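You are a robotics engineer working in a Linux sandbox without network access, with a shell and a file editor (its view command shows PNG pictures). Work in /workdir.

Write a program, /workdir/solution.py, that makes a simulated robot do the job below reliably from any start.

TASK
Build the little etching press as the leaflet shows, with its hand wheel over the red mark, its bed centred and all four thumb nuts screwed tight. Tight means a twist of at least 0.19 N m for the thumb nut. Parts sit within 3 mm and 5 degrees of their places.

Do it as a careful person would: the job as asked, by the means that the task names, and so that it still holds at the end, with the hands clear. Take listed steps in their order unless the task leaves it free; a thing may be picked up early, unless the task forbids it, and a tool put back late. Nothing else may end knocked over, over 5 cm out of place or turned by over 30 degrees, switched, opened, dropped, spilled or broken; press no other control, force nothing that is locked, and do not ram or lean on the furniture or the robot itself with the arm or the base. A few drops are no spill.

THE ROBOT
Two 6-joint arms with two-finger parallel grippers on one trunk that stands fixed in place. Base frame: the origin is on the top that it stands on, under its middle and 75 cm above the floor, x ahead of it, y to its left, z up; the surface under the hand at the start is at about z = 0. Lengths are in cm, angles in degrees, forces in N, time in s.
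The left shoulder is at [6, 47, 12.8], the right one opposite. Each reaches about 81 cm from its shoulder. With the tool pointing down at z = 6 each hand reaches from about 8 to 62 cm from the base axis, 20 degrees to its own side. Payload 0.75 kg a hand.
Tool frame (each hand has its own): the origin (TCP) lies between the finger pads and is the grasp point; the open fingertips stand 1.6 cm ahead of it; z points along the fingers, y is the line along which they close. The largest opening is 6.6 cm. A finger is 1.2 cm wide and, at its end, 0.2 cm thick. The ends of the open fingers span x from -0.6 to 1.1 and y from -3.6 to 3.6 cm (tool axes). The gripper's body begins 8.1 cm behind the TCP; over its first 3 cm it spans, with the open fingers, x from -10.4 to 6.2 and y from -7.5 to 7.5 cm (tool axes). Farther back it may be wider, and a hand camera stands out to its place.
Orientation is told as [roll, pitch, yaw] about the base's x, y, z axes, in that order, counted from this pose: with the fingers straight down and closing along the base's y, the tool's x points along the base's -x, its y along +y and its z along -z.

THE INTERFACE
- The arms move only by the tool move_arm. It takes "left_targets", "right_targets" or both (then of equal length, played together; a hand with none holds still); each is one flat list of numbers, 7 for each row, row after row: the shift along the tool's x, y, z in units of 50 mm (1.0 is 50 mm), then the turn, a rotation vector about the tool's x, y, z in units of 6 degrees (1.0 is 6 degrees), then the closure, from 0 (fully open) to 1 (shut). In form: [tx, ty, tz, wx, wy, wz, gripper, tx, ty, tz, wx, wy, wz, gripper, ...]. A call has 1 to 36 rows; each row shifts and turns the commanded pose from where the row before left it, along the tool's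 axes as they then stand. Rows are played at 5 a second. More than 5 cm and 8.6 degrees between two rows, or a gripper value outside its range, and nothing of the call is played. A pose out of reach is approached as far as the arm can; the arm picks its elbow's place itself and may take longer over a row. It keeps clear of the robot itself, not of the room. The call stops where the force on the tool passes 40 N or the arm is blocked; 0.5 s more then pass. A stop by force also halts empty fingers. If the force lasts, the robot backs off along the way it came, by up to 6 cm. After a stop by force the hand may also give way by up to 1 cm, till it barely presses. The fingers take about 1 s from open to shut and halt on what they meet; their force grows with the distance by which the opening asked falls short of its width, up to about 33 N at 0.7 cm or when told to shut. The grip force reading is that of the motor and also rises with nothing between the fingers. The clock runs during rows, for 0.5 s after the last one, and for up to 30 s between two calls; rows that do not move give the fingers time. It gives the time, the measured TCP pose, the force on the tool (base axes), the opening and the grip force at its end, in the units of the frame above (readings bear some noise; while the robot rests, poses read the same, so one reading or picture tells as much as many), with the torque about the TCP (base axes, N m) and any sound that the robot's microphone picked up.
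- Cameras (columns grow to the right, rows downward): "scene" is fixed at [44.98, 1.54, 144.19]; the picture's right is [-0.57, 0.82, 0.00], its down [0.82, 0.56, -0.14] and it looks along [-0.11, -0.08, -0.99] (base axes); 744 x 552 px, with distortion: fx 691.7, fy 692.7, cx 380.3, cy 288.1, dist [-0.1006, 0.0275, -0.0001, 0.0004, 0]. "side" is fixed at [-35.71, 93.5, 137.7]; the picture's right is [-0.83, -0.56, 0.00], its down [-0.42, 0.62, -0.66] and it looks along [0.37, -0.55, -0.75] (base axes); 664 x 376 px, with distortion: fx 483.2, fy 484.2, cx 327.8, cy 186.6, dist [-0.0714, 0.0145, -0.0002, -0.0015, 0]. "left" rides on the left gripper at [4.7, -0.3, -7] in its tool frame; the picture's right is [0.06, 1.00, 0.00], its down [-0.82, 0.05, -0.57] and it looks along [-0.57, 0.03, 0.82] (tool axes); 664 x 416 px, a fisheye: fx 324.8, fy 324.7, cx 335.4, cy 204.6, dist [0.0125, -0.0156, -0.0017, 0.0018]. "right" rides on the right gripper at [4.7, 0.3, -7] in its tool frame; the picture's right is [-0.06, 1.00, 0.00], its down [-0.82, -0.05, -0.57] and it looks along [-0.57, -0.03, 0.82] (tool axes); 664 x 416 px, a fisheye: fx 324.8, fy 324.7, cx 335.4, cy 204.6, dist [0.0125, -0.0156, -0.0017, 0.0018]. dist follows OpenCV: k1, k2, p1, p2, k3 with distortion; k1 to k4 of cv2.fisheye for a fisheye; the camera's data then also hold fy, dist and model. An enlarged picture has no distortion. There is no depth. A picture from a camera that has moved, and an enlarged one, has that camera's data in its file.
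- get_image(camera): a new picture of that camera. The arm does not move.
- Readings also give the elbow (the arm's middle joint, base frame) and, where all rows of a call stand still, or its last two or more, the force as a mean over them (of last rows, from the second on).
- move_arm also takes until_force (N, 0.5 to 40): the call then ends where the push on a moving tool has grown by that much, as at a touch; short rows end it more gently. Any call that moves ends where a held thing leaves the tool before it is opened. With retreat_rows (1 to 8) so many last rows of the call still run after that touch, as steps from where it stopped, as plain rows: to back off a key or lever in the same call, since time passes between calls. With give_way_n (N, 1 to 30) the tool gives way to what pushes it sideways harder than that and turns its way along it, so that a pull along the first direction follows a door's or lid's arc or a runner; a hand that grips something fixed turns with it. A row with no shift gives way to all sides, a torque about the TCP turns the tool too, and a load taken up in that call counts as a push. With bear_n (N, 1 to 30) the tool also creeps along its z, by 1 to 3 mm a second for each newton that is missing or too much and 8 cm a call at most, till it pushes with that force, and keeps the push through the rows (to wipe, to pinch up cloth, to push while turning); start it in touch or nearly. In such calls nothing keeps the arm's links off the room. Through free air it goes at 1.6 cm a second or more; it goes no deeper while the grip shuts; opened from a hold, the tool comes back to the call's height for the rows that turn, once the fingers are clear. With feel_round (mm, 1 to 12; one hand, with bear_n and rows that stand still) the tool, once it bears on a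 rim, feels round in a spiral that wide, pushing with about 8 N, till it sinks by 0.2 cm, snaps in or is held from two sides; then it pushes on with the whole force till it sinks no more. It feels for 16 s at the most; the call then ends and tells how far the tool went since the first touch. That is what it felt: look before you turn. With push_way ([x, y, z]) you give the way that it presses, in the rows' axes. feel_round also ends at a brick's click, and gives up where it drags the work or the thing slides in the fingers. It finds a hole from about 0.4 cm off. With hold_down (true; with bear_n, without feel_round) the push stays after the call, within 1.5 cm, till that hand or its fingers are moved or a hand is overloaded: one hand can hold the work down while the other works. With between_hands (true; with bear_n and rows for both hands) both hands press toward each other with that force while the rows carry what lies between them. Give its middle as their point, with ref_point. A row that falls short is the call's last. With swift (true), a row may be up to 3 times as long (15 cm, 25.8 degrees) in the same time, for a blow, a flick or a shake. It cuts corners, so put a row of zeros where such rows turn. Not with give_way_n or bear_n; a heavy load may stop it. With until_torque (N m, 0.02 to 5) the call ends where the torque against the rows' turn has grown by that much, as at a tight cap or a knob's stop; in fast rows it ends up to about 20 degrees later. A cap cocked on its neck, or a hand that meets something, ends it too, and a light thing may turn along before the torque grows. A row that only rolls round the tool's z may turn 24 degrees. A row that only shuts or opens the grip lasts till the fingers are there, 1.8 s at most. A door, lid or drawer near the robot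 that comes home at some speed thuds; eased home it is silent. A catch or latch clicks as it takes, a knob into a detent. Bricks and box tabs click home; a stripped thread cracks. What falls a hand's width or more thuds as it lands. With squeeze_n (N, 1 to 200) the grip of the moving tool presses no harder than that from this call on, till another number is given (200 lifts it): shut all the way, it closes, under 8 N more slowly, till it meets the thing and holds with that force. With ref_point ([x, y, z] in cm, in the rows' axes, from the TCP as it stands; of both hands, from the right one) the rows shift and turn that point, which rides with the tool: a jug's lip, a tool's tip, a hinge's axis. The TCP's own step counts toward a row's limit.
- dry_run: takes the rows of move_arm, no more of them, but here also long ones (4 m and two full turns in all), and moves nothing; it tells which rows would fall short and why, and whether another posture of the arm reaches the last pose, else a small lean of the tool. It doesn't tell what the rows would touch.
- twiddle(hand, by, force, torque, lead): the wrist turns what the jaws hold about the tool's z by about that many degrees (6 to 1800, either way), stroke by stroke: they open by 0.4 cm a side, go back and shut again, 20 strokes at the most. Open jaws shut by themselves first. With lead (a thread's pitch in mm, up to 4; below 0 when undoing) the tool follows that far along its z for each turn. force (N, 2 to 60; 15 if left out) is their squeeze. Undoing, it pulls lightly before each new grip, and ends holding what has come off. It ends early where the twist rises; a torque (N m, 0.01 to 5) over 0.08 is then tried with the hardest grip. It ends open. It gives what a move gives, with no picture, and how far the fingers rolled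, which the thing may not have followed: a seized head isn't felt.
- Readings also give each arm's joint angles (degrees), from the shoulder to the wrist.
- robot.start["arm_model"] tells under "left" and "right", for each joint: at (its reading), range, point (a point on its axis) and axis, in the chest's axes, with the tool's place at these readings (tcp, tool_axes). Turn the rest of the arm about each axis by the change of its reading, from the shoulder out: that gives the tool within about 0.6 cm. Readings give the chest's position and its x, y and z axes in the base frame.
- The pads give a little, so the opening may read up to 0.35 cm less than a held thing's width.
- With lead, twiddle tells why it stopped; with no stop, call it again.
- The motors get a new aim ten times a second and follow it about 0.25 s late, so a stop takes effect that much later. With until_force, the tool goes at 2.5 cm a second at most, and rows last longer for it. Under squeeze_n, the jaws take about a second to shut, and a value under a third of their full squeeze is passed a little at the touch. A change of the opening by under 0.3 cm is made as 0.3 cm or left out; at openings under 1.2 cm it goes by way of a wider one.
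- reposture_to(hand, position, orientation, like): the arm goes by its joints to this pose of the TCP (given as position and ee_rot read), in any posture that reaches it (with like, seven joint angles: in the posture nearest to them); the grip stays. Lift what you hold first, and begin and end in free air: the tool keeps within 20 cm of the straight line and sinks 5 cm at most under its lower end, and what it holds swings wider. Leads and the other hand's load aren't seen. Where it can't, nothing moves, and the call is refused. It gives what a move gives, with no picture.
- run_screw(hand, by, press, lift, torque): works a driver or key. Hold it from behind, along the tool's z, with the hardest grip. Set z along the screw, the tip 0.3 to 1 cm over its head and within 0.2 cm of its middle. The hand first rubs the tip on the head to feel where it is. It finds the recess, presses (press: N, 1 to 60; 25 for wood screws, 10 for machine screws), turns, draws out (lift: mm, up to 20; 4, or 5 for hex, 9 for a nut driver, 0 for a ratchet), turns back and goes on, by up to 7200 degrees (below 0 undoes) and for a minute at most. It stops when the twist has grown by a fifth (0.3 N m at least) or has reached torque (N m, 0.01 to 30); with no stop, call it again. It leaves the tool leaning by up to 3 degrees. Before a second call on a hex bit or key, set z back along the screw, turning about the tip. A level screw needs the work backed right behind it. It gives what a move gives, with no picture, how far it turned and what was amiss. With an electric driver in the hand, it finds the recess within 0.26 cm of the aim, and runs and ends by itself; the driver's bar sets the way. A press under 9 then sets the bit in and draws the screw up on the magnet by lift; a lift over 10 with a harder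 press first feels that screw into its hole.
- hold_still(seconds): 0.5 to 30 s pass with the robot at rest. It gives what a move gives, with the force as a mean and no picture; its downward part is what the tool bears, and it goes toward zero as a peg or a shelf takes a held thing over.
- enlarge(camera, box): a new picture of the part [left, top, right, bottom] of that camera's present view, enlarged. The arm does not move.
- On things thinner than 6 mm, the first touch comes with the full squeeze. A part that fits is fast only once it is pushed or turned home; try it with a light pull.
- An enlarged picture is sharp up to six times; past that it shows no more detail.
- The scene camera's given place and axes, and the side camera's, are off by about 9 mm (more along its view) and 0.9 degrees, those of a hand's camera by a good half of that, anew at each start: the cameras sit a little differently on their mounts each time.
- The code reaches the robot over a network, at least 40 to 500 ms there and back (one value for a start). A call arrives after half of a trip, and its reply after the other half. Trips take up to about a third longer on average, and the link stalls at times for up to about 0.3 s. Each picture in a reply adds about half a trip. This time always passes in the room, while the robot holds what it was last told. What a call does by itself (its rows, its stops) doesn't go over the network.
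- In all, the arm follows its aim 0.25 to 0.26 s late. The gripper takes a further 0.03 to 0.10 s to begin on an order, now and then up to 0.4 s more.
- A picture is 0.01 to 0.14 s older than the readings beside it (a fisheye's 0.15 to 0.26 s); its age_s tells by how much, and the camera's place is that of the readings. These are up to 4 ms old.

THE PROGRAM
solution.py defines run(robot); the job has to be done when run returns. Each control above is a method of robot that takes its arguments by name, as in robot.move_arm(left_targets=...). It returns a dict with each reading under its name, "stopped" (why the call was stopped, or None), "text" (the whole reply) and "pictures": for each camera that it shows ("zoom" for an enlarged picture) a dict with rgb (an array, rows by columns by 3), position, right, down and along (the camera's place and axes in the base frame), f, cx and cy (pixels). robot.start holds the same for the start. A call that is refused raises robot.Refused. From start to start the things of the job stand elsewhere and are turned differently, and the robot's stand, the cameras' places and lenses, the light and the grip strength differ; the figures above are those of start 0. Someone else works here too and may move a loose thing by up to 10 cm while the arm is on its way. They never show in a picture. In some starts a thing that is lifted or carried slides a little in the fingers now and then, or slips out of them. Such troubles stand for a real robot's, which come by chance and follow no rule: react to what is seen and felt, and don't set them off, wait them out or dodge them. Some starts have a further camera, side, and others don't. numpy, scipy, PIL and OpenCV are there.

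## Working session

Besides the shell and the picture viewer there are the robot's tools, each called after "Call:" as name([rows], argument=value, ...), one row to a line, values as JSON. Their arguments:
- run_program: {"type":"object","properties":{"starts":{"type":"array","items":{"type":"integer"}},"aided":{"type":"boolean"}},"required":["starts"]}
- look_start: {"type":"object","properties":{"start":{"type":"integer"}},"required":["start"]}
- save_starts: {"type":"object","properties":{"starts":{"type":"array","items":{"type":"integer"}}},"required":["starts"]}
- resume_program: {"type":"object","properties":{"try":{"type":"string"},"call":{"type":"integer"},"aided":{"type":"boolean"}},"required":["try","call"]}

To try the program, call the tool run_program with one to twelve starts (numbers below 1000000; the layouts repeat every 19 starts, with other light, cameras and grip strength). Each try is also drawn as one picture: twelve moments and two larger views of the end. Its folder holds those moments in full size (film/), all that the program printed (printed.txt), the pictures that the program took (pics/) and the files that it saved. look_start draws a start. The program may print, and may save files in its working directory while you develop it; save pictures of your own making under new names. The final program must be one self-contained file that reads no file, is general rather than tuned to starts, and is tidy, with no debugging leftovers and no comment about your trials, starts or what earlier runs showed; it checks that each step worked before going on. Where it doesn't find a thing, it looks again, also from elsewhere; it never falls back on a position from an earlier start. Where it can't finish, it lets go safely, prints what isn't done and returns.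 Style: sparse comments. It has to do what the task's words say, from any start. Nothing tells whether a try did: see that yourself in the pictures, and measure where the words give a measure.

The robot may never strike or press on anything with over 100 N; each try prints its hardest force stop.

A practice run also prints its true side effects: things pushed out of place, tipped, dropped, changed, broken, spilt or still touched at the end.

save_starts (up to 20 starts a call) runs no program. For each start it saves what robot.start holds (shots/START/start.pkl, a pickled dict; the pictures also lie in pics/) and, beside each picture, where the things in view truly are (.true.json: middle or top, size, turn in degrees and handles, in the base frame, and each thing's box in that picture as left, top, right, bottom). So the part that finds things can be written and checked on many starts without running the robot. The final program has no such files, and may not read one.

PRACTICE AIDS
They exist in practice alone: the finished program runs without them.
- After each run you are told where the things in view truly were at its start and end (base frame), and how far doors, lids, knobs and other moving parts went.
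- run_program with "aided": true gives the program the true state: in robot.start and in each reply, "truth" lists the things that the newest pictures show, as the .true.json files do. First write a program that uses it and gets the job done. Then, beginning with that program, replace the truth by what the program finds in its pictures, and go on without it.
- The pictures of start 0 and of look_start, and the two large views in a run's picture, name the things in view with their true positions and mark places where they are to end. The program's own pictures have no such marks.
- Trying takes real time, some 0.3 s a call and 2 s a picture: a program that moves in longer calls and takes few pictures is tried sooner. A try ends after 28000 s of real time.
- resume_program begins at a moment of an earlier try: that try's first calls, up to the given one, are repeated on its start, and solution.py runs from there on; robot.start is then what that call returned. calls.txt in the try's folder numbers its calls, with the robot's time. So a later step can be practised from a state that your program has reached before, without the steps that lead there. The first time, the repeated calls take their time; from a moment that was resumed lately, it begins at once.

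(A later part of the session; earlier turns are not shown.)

```bash
cd /workdir; ls; cat src/10_geom.py
```

```text
dev
pics
runs
shots
solution.py
src
start0
tab.py
"""Builds the little etching press. Lengths are in cm and angles in degrees; poses are 4 x 4 matrices."""
import itertools

import cv2
import numpy as np
from scipy.optimize import least_squares
from scipy.spatial import ConvexHull
from scipy.spatial.transform import Rotation

X, Y, Z = np.eye(3)
DOWN = np.diag([-1.0, 1.0, -1.0])
RNG = np.random.default_rng(0)


# ---------------------------------------------------------------- geometry

def rot(v):
    return cv2.Rodrigues(np.radians(np.array(v, float)))[0]


def rotvec(R):
    return np.degrees(Rotation.from_matrix(R[:3, :3]).as_rotvec())


def frame(p=(0, 0, 0), R=None):
    T = np.eye(4)
    T[:3, 3] = p
    if R is not None:
        T[:3, :3] = R
    return T


def inv(T):
    return frame(-T[:3, :3].T @ T[:3, 3], T[:3, :3].T)


def apply(T, P):
    return np.asarray(P, float) @ T[:3, :3].T + T[:3, 3]


def norm(v):
    return np.linalg.norm(v, axis=-1)


def unit(v):
    v = np.asarray(v, float)
    return v / (norm(v)[..., None] + 1e-12)


def angle(a, b):
    return np.degrees(np.arccos(np.clip(unit(a) @ unit(b), -1, 1)))


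def heading(v):
    return np.degrees(np.arctan2(v[1], v[0]))


def twist(d, pivot):
    """The motion that turns by d[3:] about pivot and shifts by d[:3]."""
    R = rot(d[3:])
    return frame(pivot - R @ pivot + d[:3], R)


def gap(A, B):
    """The shift and turn that take pose B to pose A."""
    return np.r_[A[:3, 3] - B[:3, 3], rotvec(A[:3, :3] @ B[:3, :3].T)]


def shifted(T, d):
    return frame(T[:3, 3] + d, T[:3, :3])


def swing(a, b):
    """The least rotation that takes direction a to direction b."""
    n = np.cross(unit(a), unit(b))
    return rot(unit(n) * angle(a, b)) if norm(n) > 1e-9 else np.eye(3)


def between(A, B, step, turn):
    """Poses on the straight way from A to B, without A."""
    d = gap(B, A)
    n = max(1, int(np.ceil(max(norm(d[:3]) / step, norm(d[3:]) / turn))))
    return [frame(A[:3, 3] + d[:3] * i / n, rot(d[3:] * i / n) @ A[:3, :3]) for i in range(1, n + 1)]


def across(axis):
    a = unit(np.cross(axis, X if abs(axis[0]) < 0.9 else Y))
    return a, np.cross(axis, a)


def circle(centre, axis, r, n):
    a, b = across(unit(axis))
    t = np.arange(n)[:, None] * 2 * np.pi / n
    return centre + r * (a * np.cos(t) + b * np.sin(t)), b * np.cos(t) - a * np.sin(t)


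def corners(lo, hi):
    return np.array(list(itertools.product(*zip(lo, hi))), float)


class Shape:
    """A thing's visible edges (sharp ones and outlines of round bodies) and the convex solids that it fills."""

    def __init__(self, spacing=0.25):
        self.spacing = spacing
        self.edges = np.zeros((0, 8))    # point, tangent, radius of the round body, colour
        self.solids = []
        self.hull = np.zeros((0, 3))

    def add(self, P, T, r, colour):
        rows = np.c_[P, np.broadcast_to(T, P.shape), np.full(len(P), r), np.full(len(P), COLOURS.index(colour))]
        self.edges = np.r_[self.edges, rows]

    def line(self, a, b, colour, r=0.0, spacing=None):
        a, b = np.array(a, float), np.array(b, float)
        n = max(2, int(round(norm(b - a) / (spacing or self.spacing) + 0.13)))
        P = a + (b - a) * (np.arange(n)[:, None] + 0.8) / (n + 0.6)
        for side in ((r, -r) if r else (0,)):
            self.add(P, unit(b - a), side, colour)

    def lines(self, points, colour, **more):
            self.line(a, b, colour, **more)

    def ring(self, centre, axis, r, colour, n=20):
        self.add(*circle(np.array(centre, float), axis, r, n), 0, colour)

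    def solid(self, points):
        planes = ConvexHull(points).equations
        _, first = np.unique(planes.round(5), axis=0, return_index=True)
        centre = np.mean(points, 0)
        self.solids.append((planes[first], centre, norm(points - centre).max()))
        self.hull = np.r_[self.hull, points]

    def box(self, lo, hi, colour=None):
        P = corners(lo, hi)
        self.solid(P)
        for a, b in itertools.combinations(P, 2):
            if colour and np.count_nonzero(a != b) == 1:
                self.line(a, b, colour)

    def drum(self, a, b, r, colour=None, bevel=0.0, ends=(0, 1), n=20, spacing=None):
        a, b = np.array(a, float), np.array(b, float)
        axis = unit(b - a)
        self.solid(np.r_[circle(a + axis * bevel, axis, r, 12)[0], circle(b - axis * bevel, axis, r, 12)[0]])
        if colour:
            self.line(a + axis * bevel, b - axis * bevel, colour, r, spacing)
            for end in ends:
                self.ring((a, b)[end], axis, r - bevel, colour, n)

    def include(self, other, T):
        E = other.edges.copy()
        E[:, :3], E[:, 3:6] = apply(T, E[:, :3]), E[:, 3:6] @ T[:3, :3].T
        self.edges = np.r_[self.edges, E]
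        self.solids += [(planes @ inv(T), apply(T, centre), size) for planes, centre, size in other.solids]
        self.hull = np.r_[self.hull, apply(T, other.hull)]
        return self

    def outline(self, eye):
        """Edge points, tangents and colours as seen from eye."""
        P, T, r = self.edges[:, :3], self.edges[:, 3:6], self.edges[:, 6:7]
        sight = eye - P
        sight = sight - T * np.sum(sight * T, 1, keepdims=True)
        lean = np.clip(np.abs(r) / (norm(sight)[:, None] + 1e-9), 0, 1)
        sight = unit(sight)
        return P + r * np.sqrt(1 - lean ** 2) * np.cross(T, sight) + np.abs(r) * lean * sight, T, self.edges[:, 7].astype(int)

    def hides(self, eye, P, margin=-0.04):
        hidden = np.zeros(len(P), bool)
        ray = P - eye
        for planes, centre, size in self.solids:
            t = np.clip(ray @ (centre - eye) / np.sum(ray * ray, 1), 0, 1)
            near = np.flatnonzero(~hidden & (norm(eye + t[:, None] * ray - centre) < size + max(margin, 0)))
            if len(near):
                start = planes[:, :3] @ eye + planes[:, 3] - margin
                rate = ray[near] @ planes[:, :3].T + 1e-12
                t = -start / rate
                enter = np.where(rate < 0, t, 0).max(1)
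                leave = np.where(rate > 0, t, 1).min(1)
                hidden[near] = np.maximum(enter, 0) < np.minimum(leave, 1)
        return hidden

    def distance(self, P, cap=2.0):
        """About how far each point lies outside the solids."""
        d = np.full(len(P), cap)
        for planes, centre, size in self.solids:
            near = np.flatnonzero(norm(P - centre) < size + cap)
            if len(near):
                d[near] = np.minimum(d[near], (P[near] @ planes[:, :3].T + planes[:, 3]).max(1))
        return d
```

```bash
cd /workdir; cat src/30_vision.py; cat dev/shapes_p.py
```

```text
# ---------------------------------------------------------------- pictures

def ramp(x, lo, hi):
    return np.clip((x - lo) / (hi - lo), 0, 1)


def likeness(rgb, colour):
    """How well pixels match a colour, from 0 to 1."""
    r, g, b = (rgb[..., i] + 4 for i in range(3))
    if colour == "teal":
        return ramp(np.minimum(g, 1.15 * b) / r, 1.25, 1.55)
    if colour == "red":
        return ramp(r / np.maximum(g, b), 1.9, 2.6)
    if colour == "gold":
        return ramp(r / b, 2.1, 2.9) * ramp(g / r, 0.38, 0.48) * ramp(r, 25, 45)
    if colour == "cream":
        return ramp(b / r, 0.6, 0.68) * ramp(r / b, 0.98, 1.04) * ramp(g, 95, 135)
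    if colour == "dark":
        return ramp(-np.maximum(r, np.maximum(g, b)), -125, -95)
    return np.ones_like(r)


class View:
    """A picture with its camera's pose (x right, y down, z along)."""

    def __init__(self, picture):
        self.rgb = np.asarray(picture["rgb"])
        axes = np.array([picture["right"], picture["down"], picture["along"]], float).T
        self.T = frame(picture["position"], Rotation.from_matrix(axes).as_matrix())
        self.f = np.array([picture["f"], picture.get("fy", picture["f"])])
        self.c = np.array([picture["cx"], picture["cy"]])
        self.dist = picture.get("dist")
        self.fisheye = picture.get("model") == "fisheye"
        self.size = np.array(self.rgb.shape[1::-1])
        self.smooth = cv2.GaussianBlur(self.rgb.astype(np.float32), (0, 0), 0.8)
        self.tone = np.sqrt(self.smooth + 6) * 10
        self.blind = []    # shapes that hide things from this camera, with their poses in its frame
        self.maps = {}

    def bend(self, r):
        k = self.dist
        if self.fisheye:
            t = np.arctan(r)
            return t * (1 + k[0] * t ** 2 + k[1] * t ** 4 + k[2] * t ** 6 + k[3] * t ** 8)
        return r if k is None else r * (1 + k[0] * r ** 2 + k[1] * r ** 4)

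    def project(self, P):
        Q = apply(inv(self.T), P)
        u = Q[..., :2] / np.maximum(Q[..., 2:], 1e-3)
        r = norm(u)[..., None] + 1e-9
        return u * self.bend(r) / r * self.f + self.c

    def rays(self, uv):
        u = (np.asarray(uv, float) - self.c) / self.f
        r = norm(u)[..., None] + 1e-9
        table = np.tan(np.linspace(0, 1.3 if self.fisheye else 1.1, 600))
        u = u / r * np.interp(r, self.bend(table), table)
        return unit(np.concatenate([u, np.ones_like(r)], -1)) @ self.T[:3, :3].T

    def ground(self, uv, z):
        ray = self.rays(uv)
        return self.T[:3, 3] + ray * ((z - self.T[2, 3]) / np.minimum(ray[..., 2:], -0.02))

    def covers(self, P, border=4):
        uv = self.project(P)
        ahead = unit(P - self.T[:3, 3]) @ self.T[:3, 2] > 0.55
        return ahead & (uv > border).all(-1) & (uv < self.size - 1 - border).all(-1)

    def sees(self, P, others=()):
        seen = self.covers(P)
        for shape, T in [(shape, self.T @ T) for shape, T in self.blind] + list(others):
            back = inv(T)
            seen[seen] = ~shape.hides(apply(back, self.T[:3, 3]), apply(back, P[seen]), 0.06)
        return seen

    def sample(self, image, uv):
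        uv = np.asarray(uv, np.float32)
        return cv2.remap(image, uv[..., 0], uv[..., 1], cv2.INTER_LINEAR, borderMode=cv2.BORDER_REPLICATE)

    def edge_maps(self, colour, level):
        """For eight directions, how near an edge of that colour is, in cells of 2 ** level pixels."""
        if (colour, level) not in self.maps:
            if level == 0:
                gx, gy = (cv2.Sobel(self.tone, cv2.CV_32F, *d, scale=1 / 8) for d in ((1, 0), (0, 1)))
                xx, yy, xy = (gx * gx).sum(2), (gy * gy).sum(2), (gx * gy).sum(2)
                power = np.sqrt(xx + yy)
                power = power ** 2 / (power ** 2 + (2.5 + 2 * np.median(power)) ** 2)
                power *= 0.1 + 0.9 * cv2.dilate(likeness(self.smooth, colour), np.ones((5, 5)))
                way = np.arctan2(2 * xy, xx - yy)
                self.maps[colour, "raw", 0] = [power * ramp(np.cos(way - k * np.pi / 4), 0.55, 0.9) for k in range(8)]
            else:
                self.edge_maps(colour, level - 1)
                self.maps[colour, "raw", level] = [cv2.dilate(m, np.ones((2, 2)), anchor=(0, 0))[::2, ::2]
                                                   for m in self.maps[colour, "raw", level - 1]]
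            self.maps[colour, level] = np.array([cv2.GaussianBlur(cv2.dilate(m, np.ones((2, 2))) if level else m, (0, 0), 0.9)
                                                 for m in self.maps[colour, "raw", level]], np.float32)
        return self.maps[colour, level]


class Trace:
    """The edges of a shape that one view shows, and how they move in the picture with the shape's pose."""

    def __init__(self, view, shape, T, pivot, others):
        eye = apply(inv(T), view.T[:3, 3])
        P, tangent, colour = shape.outline(eye)
        keep = np.flatnonzero(view.sees(apply(T, P), others))
        beyond = P + 0.3 * unit(P - eye) * (shape.edges[:, 6:7] != 0)
        keep = keep[~shape.hides(eye, beyond[keep])]
        P, tangent = apply(T, P[keep]), tangent[keep] @ T[:3, :3].T
        uv = view.project(P)
        G = np.stack([view.project(P + 1e-3 * a) - uv for a in (X, Y, Z)], -1) / 1e-3
        along = np.einsum("nij,nj->ni", G, tangent)
        clear = norm(along) > 0.12 * norm(G.reshape(-1, 6))
        self.view, self.index, self.uv, self.colour = view, keep[clear], uv[clear], colour[keep[clear]]
        self.normal = unit(along[clear])[:, ::-1] * [1, -1]
        G, arm = G[clear], (P[clear] - pivot)[:, None]
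        self.J = np.concatenate([G, np.radians(np.cross(arm, G))], -1)
        self.Jn = np.einsum("ni,nij->nj", self.normal, self.J)

    def support(self, twists, level):
        total = np.zeros(len(twists))
        way = np.round(np.arctan2(self.normal[:, 1], self.normal[:, 0]) * 8 / np.pi).astype(int) % 8
        every = 1 + len(self.uv) // 250
        for colour in np.unique(self.colour):
            maps = self.view.edge_maps(COLOURS[colour], level)
            i = np.flatnonzero(self.colour == colour)[::every]
            uv = self.uv[i] + (twists @ self.J[i].reshape(-1, 6).T).reshape(len(twists), -1, 2)
            uv = np.clip(np.round(uv / 2 ** level), 0, np.array(maps.shape[:0:-1]) - 1).astype(int)
            total += every * maps[way[i], uv[..., 1], uv[..., 0]].sum(1)
        return total

    def measure(self, reach):
        """Along each normal: the offset of the likeliest edge, and its strength from 0 to 1."""
        t = np.arange(-reach - 3, reach + 4)
        line = self.uv[:, None] + self.normal[:, None] * t[:, None]
        side = self.normal[:, None, ::-1] * [1, -1]
        tone = sum(self.view.sample(self.view.tone, line + s * side) for s in (-1.5, 0, 1.5)) / 3
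        rgb = self.view.sample(self.view.smooth, line)
        match = np.zeros(rgb.shape[:2])
        for colour in np.unique(self.colour):
            match[self.colour == colour] = likeness(rgb[self.colour == colour], COLOURS[colour])
        slope = norm(tone[:, 2:] - tone[:, :-2]) / 2
        before, here, after = slope[:, 1:-3], slope[:, 2:-2], slope[:, 3:-1]
        strength = here ** 2 / (here ** 2 + 2.5 ** 2) * (0.1 + 0.9 * np.maximum(match[:, :-6], match[:, 6:]))
        strength *= (here >= before) & (here > after)
        rank = strength * (1 + 0.12 * np.log(here + 1)) * np.exp(-(t[3:-3] / reach) ** 2)
        i, j = np.arange(len(rank)), rank.argmax(1)
        curve = np.minimum(before[i, j] - 2 * here[i, j] + after[i, j], -1e-6)
        return t[3:-3][j] + np.clip(0.5 * (before[i, j] - after[i, j]) / curve, -0.5, 0.5), strength[i, j]


class Fit:
    """Lays a shape's edges on those in the views. The columns of prior are the twists about pivot by which T may be off."""

    def __init__(self, views, shape, T, prior, pivot=None, others=(), search=True):
        self.views, self.shape, self.others = views, shape, others
        self.start, self.prior = T, prior
        self.pivot = T[:3, 3].copy() if pivot is None else pivot
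        self.x = np.zeros(prior.shape[1])
        self.T, self.score, self.count = T, 0.0, 0
        self.cov = prior @ prior.T
        if search:
            self.search()
        self.refine()

    def traces(self):
        self.T = twist(self.prior @ self.x, self.pivot) @ self.start
        pivot = self.pivot + (self.prior @ self.x)[:3]
        found = [Trace(view, self.shape, self.T, pivot, self.others) for view in self.views]
        return [trace for trace in found if len(trace.uv) > 3]

    def search(self):
        spread = np.eye(len(self.x))
        for _ in range(2):
            traces = self.traces()
            if not traces:
                return
            count = sum(len(trace.uv) for trace in traces)
            crowd = self.x + 1.3 * RNG.normal(size=(1500, len(self.x))) @ spread.T
            crowd[0] = self.x
            blur = [np.sqrt(np.mean(np.sum((trace.Jn @ self.prior @ spread) ** 2, 1))) for trace in traces]
            stiff = sum((trace.Jn @ self.prior).T @ (trace.Jn @ self.prior) / b ** 2 for trace, b in zip(traces, blur)) / count
            for share in (0.3, 0.15, 0.08, 0.04, 0.04):
                levels = [int(np.clip(np.round(np.log2(share * b + 1e-9)), 0, 5)) for b in blur]
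                worth = sum(trace.support((crowd - self.x) @ self.prior.T, level) for trace, level in zip(traces, levels))
                worth = worth / count - 0.004 * np.sum(crowd ** 2, 1)
                best = crowd[np.argsort(-worth)[:60]]
                jitter = np.linalg.cholesky(np.linalg.inv(stiff * len(self.x) / share ** 2 + 6 * np.eye(len(self.x))))
                crowd = np.r_[best, np.repeat(best, 10, 0) + RNG.normal(size=(600, len(self.x))) @ jitter.T]
            self.x = best[0]
            spread = 0.25 * spread

    def refine(self):
        for reach, width in ((7, 3.0), (4, 1.5), (3, 0.9), (3, 0.7)):
            traces = self.traces()
            if not traces:
                return
            offset, strength = np.concatenate([trace.measure(reach) for trace in traces], 1)
            J = np.concatenate([trace.Jn for trace in traces]) @ self.prior
            step = np.zeros(len(self.x))
            for _ in range(5):
                weight = 0.4 * strength / (1 + ((offset - J @ step) / width) ** 2) ** 2
                H = J.T @ (weight[:, None] * J) + np.eye(len(step))
                step = np.linalg.solve(H, J.T @ (weight * offset) - self.x)
            self.x = self.x + step
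        self.T = twist(self.prior @ self.x, self.pivot) @ self.start
        self.cov = self.prior @ np.linalg.inv(H) @ self.prior.T
        self.count = len(offset)
        self.score = float(np.mean(strength * np.exp(-((offset - J @ step) / 1.3) ** 2)))


def loose(shift, turn, R=None):
    """A prior of independent shifts and turns, along the axes of R."""
    prior = np.diag(np.r_[np.broadcast_to(shift, 3), np.broadcast_to(turn, 3)]).astype(float)
    return np.kron(np.eye(2), np.eye(3) if R is None else R[:3, :3]) @ prior[:, np.diag(prior) > 0]

COLOURS = ("any", "teal", "red", "gold", "cream", "dark")
G = dict(px=3, py=5, H=10.38, pr=0.393, ptop=0.3, bx=9.97, by=7.47, bev=0.19, pt=0.393, rx=2.015, ry0=-7.305, ry1=-6.275, yx0=-9.7, yx1=-8.285, yy=2.505, mz=0.02,
 fx=7.5, fy0=3.0, fy1=3.8, fw=1.2, fh=4.02, fs=0.335, fd=2.72, thr=8.2,
 hole=0.46, hx=3.0, nw=0.65, nd=0.2, bl=4.2, bw=0.9, bh=1.5, rhole=0.5, rl=4.2, rw=0.9, rh=0.5, rhx=3.0,
 sr=0.8, sh=0.7, si=0.45, nr=1.2, ni=0.42, nc=0.8, nz=-0.2, nh=0.85,
 lr=1.5, ll=3.9, lb=0.15, la=0.6, le=6.0, tr=0.8, tl=2.85, tb=0.1, ta=0.3, te=3.9, w0=7.8, w1=9.2, wr=2.8, bedl=10, bedw=2.9, bedh=0.6)
def base_shape(g):
    s = Shape(0.4); H = g['H']
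    e = g['bev'] * .6; s.solid(np.r_[corners((-g['bx'], -g['by'], -1), (g['bx'], g['by'], -e)), corners((-g['bx']+e, -g['by']+e, -1), (g['bx']-e, g['by']-e, 0))])
    x, y, r = g['bx'] - g['bev'], g['by'] - g['bev'], g['bev']
    s.lines([(x, y, -r), (-x, y, -r), (-x, -y, -r), (x, -y, -r), (x, y, -r)], 'dark', r=r, spacing=0.6)
    for a, b in itertools.product((-1, 1), repeat=2):
        p = np.array([a * g['px'], b * g['py'], 0])
        s.drum(p, p + Z * (H - 0.1), g['pr']); s.line(p + Z * .3, p + Z * 8.2, 'any', g['pr']); s.line(p + Z * 8.4, p + Z * (H - 0.2), 'any', g['pt']); s.ring(p + Z * H, Z, g['ptop'], 'any', 12)
        for x0, x1 in ((-g['fw'], -g['fs']), (g['fs'], g['fw'])):
            s.box((a * g['fx'] + x0, b * g['fy0'], 0), (a * g['fx'] + x1, b * g['fy1'], g['fh']))
        s.box((a * g['fx'] - g['fw'], b * g['fy0'], 0), (a * g['fx'] + g['fw'], b * g['fy1'], g['fd']))
        for y in (g['fy0'], g['fy1']):
            for k in (-1, 1):
                s.lines([(a*g['fx'] + k*g['fw'], b*y, 0), (a*g['fx'] + k*g['fw'], b*y, g['fh']), (a*g['fx'] + k*(g['fs']+.2), b*y, g['fh'])], 'dark')
                s.line((a*g['fx'] + k*g['fs'], b*y, g['fd']), (a*g['fx'] + k*g['fs'], b*y, g['fh']-.2), 'dark')
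            s.line((a*g['fx'] - g['fs'], b*y, g['fd']), (a*g['fx'] + g['fs'], b*y, g['fd']), 'dark')
        for k in (-1, 1):
            s.line((a*g['fx'] + k*g['fw'], b*g['fy0'], g['fh']), (a*g['fx'] + k*g['fw'], b*g['fy1'], g['fh']), 'dark')
    for col, x0, x1, y0, y1 in (('red', -g['rx'], g['rx'], g['ry0'], g['ry1']), ('gold', g['yx0'], g['yx1'], -g['yy'], g['yy'])):
        z = g['mz']; s.lines([(x0, y0, z), (x1, y0, z), (x1, y1, z), (x0, y1, z), (x0, y0, z)], col, spacing=0.2)
    return s
def block_shape(g):
    s = Shape(); l, w, h, n, d = g['bl'], g['bw'], g['bh'], g['nw'], g['nd']
    s.box((-l, -w, -h), (l, w, d))
    for a in (-1, 1):
        s.box((a * n, -w, -h), (a * l, w, h))
        for z in (-h, h):
            s.line((a * l, -w, z), (a * l, w, z), 'teal'); s.ring((a * g['hx'], 0, z), Z, g['hole'], 'teal')
        for y in (-w, w):
            s.lines([(0, y, -h), (a * l, y, -h), (a * l, y, h), (a * (n + 0.2), y, h)], 'teal')
            s.line((a * n, y, d + 0.3), (a * n, y, h - 0.2), 'teal'); s.line((0, y, d), (a * 0.35, y, d), 'teal')
    return s
def bar_shape(g):
    s = Shape(); s.box((-g['rl'], -g['rw'], -g['rh']), (g['rl'], g['rw'], g['rh']), 'cream')
    for a, b in itertools.product((-1, 1), repeat=2): s.ring((a * g['rhx'], 0, b * g['rh']), Z, g['rhole'], 'cream')
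    return s
def sleeve_shape(g):
    s = Shape(0.15); s.drum(-g['sh'] * Z, g['sh'] * Z, g['sr'], 'any', n=28)
    for b in (-1, 1): s.ring(b * g['sh'] * Z, Z, g['si'], 'any')
    return s
def nut_shape(g):
    s = Shape(0.15); s.drum(g['nz'] * Z, g['nh'] * Z, g['nr'], 'gold', n=28); s.drum(-g['nh'] * Z, g['nz'] * Z, g['nc'], 'gold', ends=(0,))
    for b in (-1, 1): s.ring(b * g['nh'] * Z, Z, g['ni'], 'gold')
    return s
def roller(r, l, b, a, e0, e1, col):
    s = Shape(); s.drum(-l * Z, l * Z, r, col, b); s.drum(-e0 * Z, -l * Z, a, 'any', ends=(0,), n=12); s.drum(l * Z, e1 * Z, a, 'any', ends=(1,), n=12)
    return s
def lower_shape(g): return roller(g['lr'], g['ll'], g['lb'], g['la'], g['le'], g['le'], 'any')
def thin_shape(g): return roller(g['tr'], g['tl'], g['tb'], g['ta'], g['te'], g['te'], 'gold')
def top_shape(g):
    s = roller(g['lr'], g['ll'], g['lb'], g['la'], g['le'], g['w0'], 'any'); s.drum(g['w0'] * Z, g['w1'] * Z, g['wr'], 'red', 0.15, n=36)
    return s
def bed_shape(g):
    s = Shape(0.4); s.box((-g['bedl'], -g['bedw'], -g['bedh']), (g['bedl'], g['bedw'], g['bedh']), 'cream'); return s
def finger_occ(w):
    s = Shape()
    for k in (-1, 1):
        s.solid(np.array([(x, k * (w / 2 + y), z) for x, y, z in [(.4,0,1.6),(-.4,0,1.6),(.4,.2,1.6),(-.4,.2,1.6),(2.7,0,-4.6),(-2.7,0,-5),(2.7,2.1,-4.6),(-2.7,2.1,-5),(2.7,0,-6),(2.7,2.1,-6),(-2.7,0,-6),(-2.7,2.1,-6)]]))
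    return s
```

```bash
cd /workdir; cat dev/common.py; cat dev/lib0.py; cat dev/cal1.py; ls runs dev
```

```text
import pickle, sys, time
for f in ('src/10_geom.py', 'dev/shapes_p.py', 'src/30_vision.py'): exec(open('/workdir/' + f).read())
np.set_printoptions(precision=2, suppress=True, linewidth=200)
def toolpose(L, h): return frame(L[h+'_position'], Rotation.from_euler('xyz', L[h+'_ee_rot'], degrees=True).as_matrix() @ DOWN)
def load(run):
    out = {}
    for e in pickle.load(open(f'/workdir/runs/{run}/log.pkl', 'rb')):
        out[e['name']] = e; e['file'] = f"/workdir/runs/{run}/{e['name']}.png"
    return out
def view(e):
    v = View(dict(e['pic'], rgb=cv2.imread(e['file'])[..., ::-1]))
    if e['cam'] in ('left', 'right'):
        v.blind = [(finger_occ(e['read'][e['cam'] + '_grip_width']), inv(v.T) @ toolpose(e['read'], e['cam']))]
    return v
def overlay(v, shape, T, others=(), scale=1, im=None):
    if im is None: im = cv2.resize(np.ascontiguousarray(v.rgb[..., ::-1]), None, fx=scale, fy=scale, interpolation=cv2.INTER_CUBIC)
    t = Trace(v, shape, T, T[:3, 3], others)
    if len(t.uv) < 4: return im
    o, s = t.measure(3)
    for u, oo, ss in zip(t.uv, o, s):
        cv2.circle(im, tuple((((u + .5) * scale - .5) * 16).round().astype(int)), 20, (0, 255, 0) if ss > .4 and abs(oo) < 1 else (255, 0, 255), -1, cv2.LINE_AA, 4)
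    return im
def mont(ims, ncol, out='/workdir/pics/m.png', scale=1):
    ims = [cv2.resize(i, None, fx=scale, fy=scale, interpolation=cv2.INTER_AREA) for i in ims]
    H = max(i.shape[0] for i in ims); W = max(i.shape[1] for i in ims)
    ims = [cv2.copyMakeBorder(i, 0, H - i.shape[0], 0, W - i.shape[1], 0) for i in ims]
    while len(ims) % ncol: ims.append(np.zeros_like(ims[0]))
    cv2.imwrite(out, np.vstack([np.hstack(ims[i:i + ncol]) for i in range(0, len(ims), ncol)]))
def refine_params(maker, keys, items, rounds=4, sig=0.3):
    """items: list of [views, T]"""
    for it in range(rounds):
        sh = maker(G); rows = []; n = len(keys); M = len(items)
        H = np.diag(np.r_[np.full(n, 1 / sig ** 2), np.full(6 * M, 1e-2)]); Js = []; os_ = []; ss = []
        for m, item in enumerate(items):
            vs, T = item
            for v in vs:
                t = Trace(v, sh, T, T[:3, 3], ()); o, s = t.measure(10 if it < rounds - 2 else 3)
                J = np.zeros((len(o), n + 6 * M)); J[:, n + 6 * m:n + 6 * m + 6] = t.Jn
                eye = apply(inv(T), v.T[:3, 3])
                for i, k in enumerate(keys):
                    P = maker(dict(G, **{k: G[k] + 1e-4})).outline(eye)[0][t.index]
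                    J[:, i] = np.sum((v.project(apply(T, P)) - t.uv) * t.normal, 1) / 1e-4
                Js.append(J); os_.append(o); ss.append(s)
        J, o, s = np.concatenate(Js), np.concatenate(os_), np.concatenate(ss); step = np.zeros(J.shape[1])
        for width in ((4, 3, 2, 1.5, 1, 1) if it < rounds - 2 else (1, 1, .8, .8)):
            w = s / (1 + ((o - J @ step) / width) ** 2) ** 2
            A = J.T @ (w[:, None] * J) + H; step = np.linalg.solve(A, J.T @ (w * o))
        for i, k in enumerate(keys): G[k] += step[i]
        for m, item in enumerate(items): item[1] = twist(step[n + 6 * m:n + 6 * m + 6], item[1][:3, 3]) @ item[1]
    sd = np.sqrt(np.diag(np.linalg.inv(A)))
    print(' '.join(f'{k}={G[k]:.3f}({sd[i]:.3f})' for i, k in enumerate(keys)), 'score', np.mean(s * np.exp(-(o / 1.3) ** 2)).round(2))
import numpy as np, cv2, pickle, time
from scipy.spatial.transform import Rotation as Rot
np.set_printoptions(precision=2, suppress=True, linewidth=200)
R0 = np.diag([-1., 1, -1])
def rpy(r, p, y): return Rot.from_euler('xyz', [r, p, y], degrees=True).as_matrix() @ R0
def torpy(R): return Rot.from_matrix(R @ R0).as_euler('xyz', degrees=True)
def rv(R): return np.degrees(Rot.from_matrix(R).as_rotvec())
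def rot(v): return cv2.Rodrigues(np.radians(np.array(v, float)))[0]
def aim(az, tilt, spin=0): return rot([0, 0, az]) @ rot([0, -tilt, 0]) @ rot([0,0,spin]) @ R0
class Kin:
    def __init__(s, start, h):
        m = start['arm_model'][h]; k = [0, 1, 3, 4, 5, 6]
        c = np.array(start['chest position'])
        s.at = np.array(m['at'])[k]; s.lim = np.array(m['range'])[k]
        s.pt = np.array(m['point'])[k] + c; s.ax = np.array(m['axis'])[k]; s.ax /= np.linalg.norm(s.ax, axis=1)[:, None]
        s.p = np.array(m['tcp']) + c; s.R = Rot.from_matrix(np.array(m['tool_axes']).T).as_matrix()
    def fk(s, q, jac=False):
        R = np.eye(3); t = np.zeros(3); P = []; A = []
        for i in range(6):
            P.append(R @ s.pt[i] + t); A.append(R @ s.ax[i])
            Ri = rot(s.ax[i] * (q[i] - s.at[i]))
            t = t + R @ (s.pt[i] - Ri @ s.pt[i]); R = R @ Ri
        p = R @ s.p + t
        if not jac: return p, R @ s.R
        P, A = np.array(P), np.array(A)
        return p, R @ s.R, np.vstack([np.radians(np.cross(A, p - P)).T, A.T]), P
    def ik(s, p, R, q):
        q = np.array(q, float)
        for i in range(60):
            p0, Ra, J, _ = s.fk(q, True)
            e = np.r_[p - p0, rv(R @ Ra.T)]
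            if np.abs(e).max() < 1e-3: return q
            d = np.linalg.solve(J.T @ J + 1e-4 * np.eye(6), J.T @ e)
            q = q + d * min(1, 15 / np.abs(d).max()); q[2] = max(q[2], 12)
        return None
class B:
    def __init__(s, robot):
        s.r = robot; s.last = robot.start; s.log = []; s.g = {'left': 0, 'right': 0}
        s.k = {h: Kin(robot.start, h) for h in s.g}
        s.cmd = {h: s.pose(h) for h in s.g}
    def pose(s, h): return np.array(s.last[h + '_position']), rpy(*s.last[h + '_ee_rot'])
    def q(s, h): return np.array(s.last[h + '_joint angles'])[[0, 1, 3, 4, 5, 6]]
    def line(s, p0, Ra, p1, Rb, step=2.5, turn=7):
        w = rv(Ra.T @ Rb)
        n = max(1, int(np.ceil(max(np.linalg.norm(p1 - p0) / step, np.linalg.norm(w) / turn))))
        return [(p0 + (p1 - p0) * i / n, Ra @ rot(w * i / n)) for i in range(1, n + 1)]
    def play(s, h, poses, **k):
        rows = []
        for p, R in poses:
            p0, Ra = s.cmd[h]
            rows.append(list(Ra.T @ (p - p0) / 5) + list(rv(Ra.T @ R) / 6) + [s.g[h]]); s.cmd[h] = (p, R)
        for i in range(0, len(rows), 36):
            s.last = s.r.move_arm(**{h + '_targets': [float(x) for r in rows[i:i+36] for x in r]}, **k)
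            if s.last['stopped']: print('STOP', s.last['stopped']); break
        for kk in s.last:
            if 'reach' in kk or 'short' in kk: print(kk, s.last[kk])
        return s.last
    def go(s, h, p, R, hold=1, step=2.5, **k):
        p = np.array(p, float)
        q = s.k[h].ik(p, R, s.q(h))
        if q is None or (q < s.k[h].lim[:,0]).any() or (q > s.k[h].lim[:,1]).any(): print('NO IK', p, q); return False
        s.play(h, s.line(*s.cmd[h], p, R, step) + [(p, R)] * hold, **k); s.show(h, 'go'); return True
    def show(s, h, m=''):
        L = s.last; p, R = s.pose(h); qc = s.k[h].ik(*s.cmd[h], s.q(h))
        print(f"{L['clock']:6.1f} {m} {p} dp{p - s.cmd[h][0]} dR{rv(R @ s.cmd[h][1].T)} F{L[h+'_wrist_force']} T{L[h+'_ft_torque']} dq{None if qc is None else s.q(h) - qc} w{L[h+'_grip_width']}")
    def pic(s, cam, name, box=None):
        r = s.r.get_image(camera=cam) if box is None else s.r.enlarge(camera=cam, box=[int(x) for x in box])
        p = r['pictures'][cam if box is None else 'zoom']
        cv2.imwrite(name + '.png', p['rgb'][..., ::-1])
        s.log.append(dict(name=name, cam=cam, box=box, pic={k: v for k, v in p.items() if k != 'rgb'}, cmd=dict(s.cmd), read={k: v for k, v in s.last.items() if k != 'pictures'}, truth=r.get('truth')))
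        pickle.dump(s.log, open('log.pkl', 'wb'))
        return p
def project(c, P):
    P = np.atleast_2d(P) - c['position']; X = P @ np.array([c['right'], c['down'], c['along']]).T
    if c.get('model') == 'fisheye':
        r = np.hypot(X[:, 0], X[:, 1]) + 1e-12; t = np.arctan2(r, X[:, 2]); k = c['dist']
        u = X[:, :2] * (t * (1 + t**2 * (k[0] + t**2 * (k[1] + t**2 * (k[2] + t**2 * k[3])))) / r)[:, None]
    else:
        u = X[:, :2] / X[:, 2:]
        if 'dist' in c:
            k = c['dist']; r2 = (u**2).sum(1); u = u * (1 + k[0] * r2 + k[1] * r2**2)[:, None]
    return u * [c['f'], c.get('fy', c['f'])] + [c['cx'], c['cy']]
exec(open('/workdir/dev/common.py').read())
sh = base_shape(G); out = {}
for run, y in (('005_start8', -6.3), ('005_start6', -1.3), ('005_start14', -6.3)):
    L = load(run); B = frame((33.3, y, 1.8))
    for h in 'lr':
        rec = []; C = np.eye(4)
        for n in [f'{h}{i:02d}' for i in range(26)] + [f'{h}h{i}' for i in range(6)]:
            v = view(L[n]); best = None
            for k in range(5):
                f = Fit([v], sh, B, loose(0.7, 3.0), v.T[:3, 3])
                if best is None or f.score > best.score: best = f
                if best.score > 0.58: break
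            f = Fit([v], sh, best.T, loose(0.5, 2.0), v.T[:3, 3], search=False)
            Tc = B @ inv(f.T) @ v.T
            rec.append(dict(n=n, read=v.T, true=Tc, cov=f.cov, score=f.score, L=L[n]['read'], cmd=L[n]['cmd']))
        out[run, h] = rec
        print(run, h, 'scores', np.array([r['score'] for r in rec]))
        d = np.array([gap(r['true'], r['read']) for r in rec]); print('  mean', d.mean(0), 'sd', d.std(0), 'fit sd', np.sqrt(np.mean([np.diag(r['cov']) for r in rec], 0)).round(3))
        print(d[-6:])
pickle.dump(out, open('dev/cal1.pkl', 'wb'))
dev:
ba0.py
cal1.pkl
cal1.py
common.py
geo1.py
geo2.py
lib0.py
mont.py
shapes_p.py

runs:
002_start6
003_start8
004_start8
005_start14
005_start6
005_start8
006_start17
```

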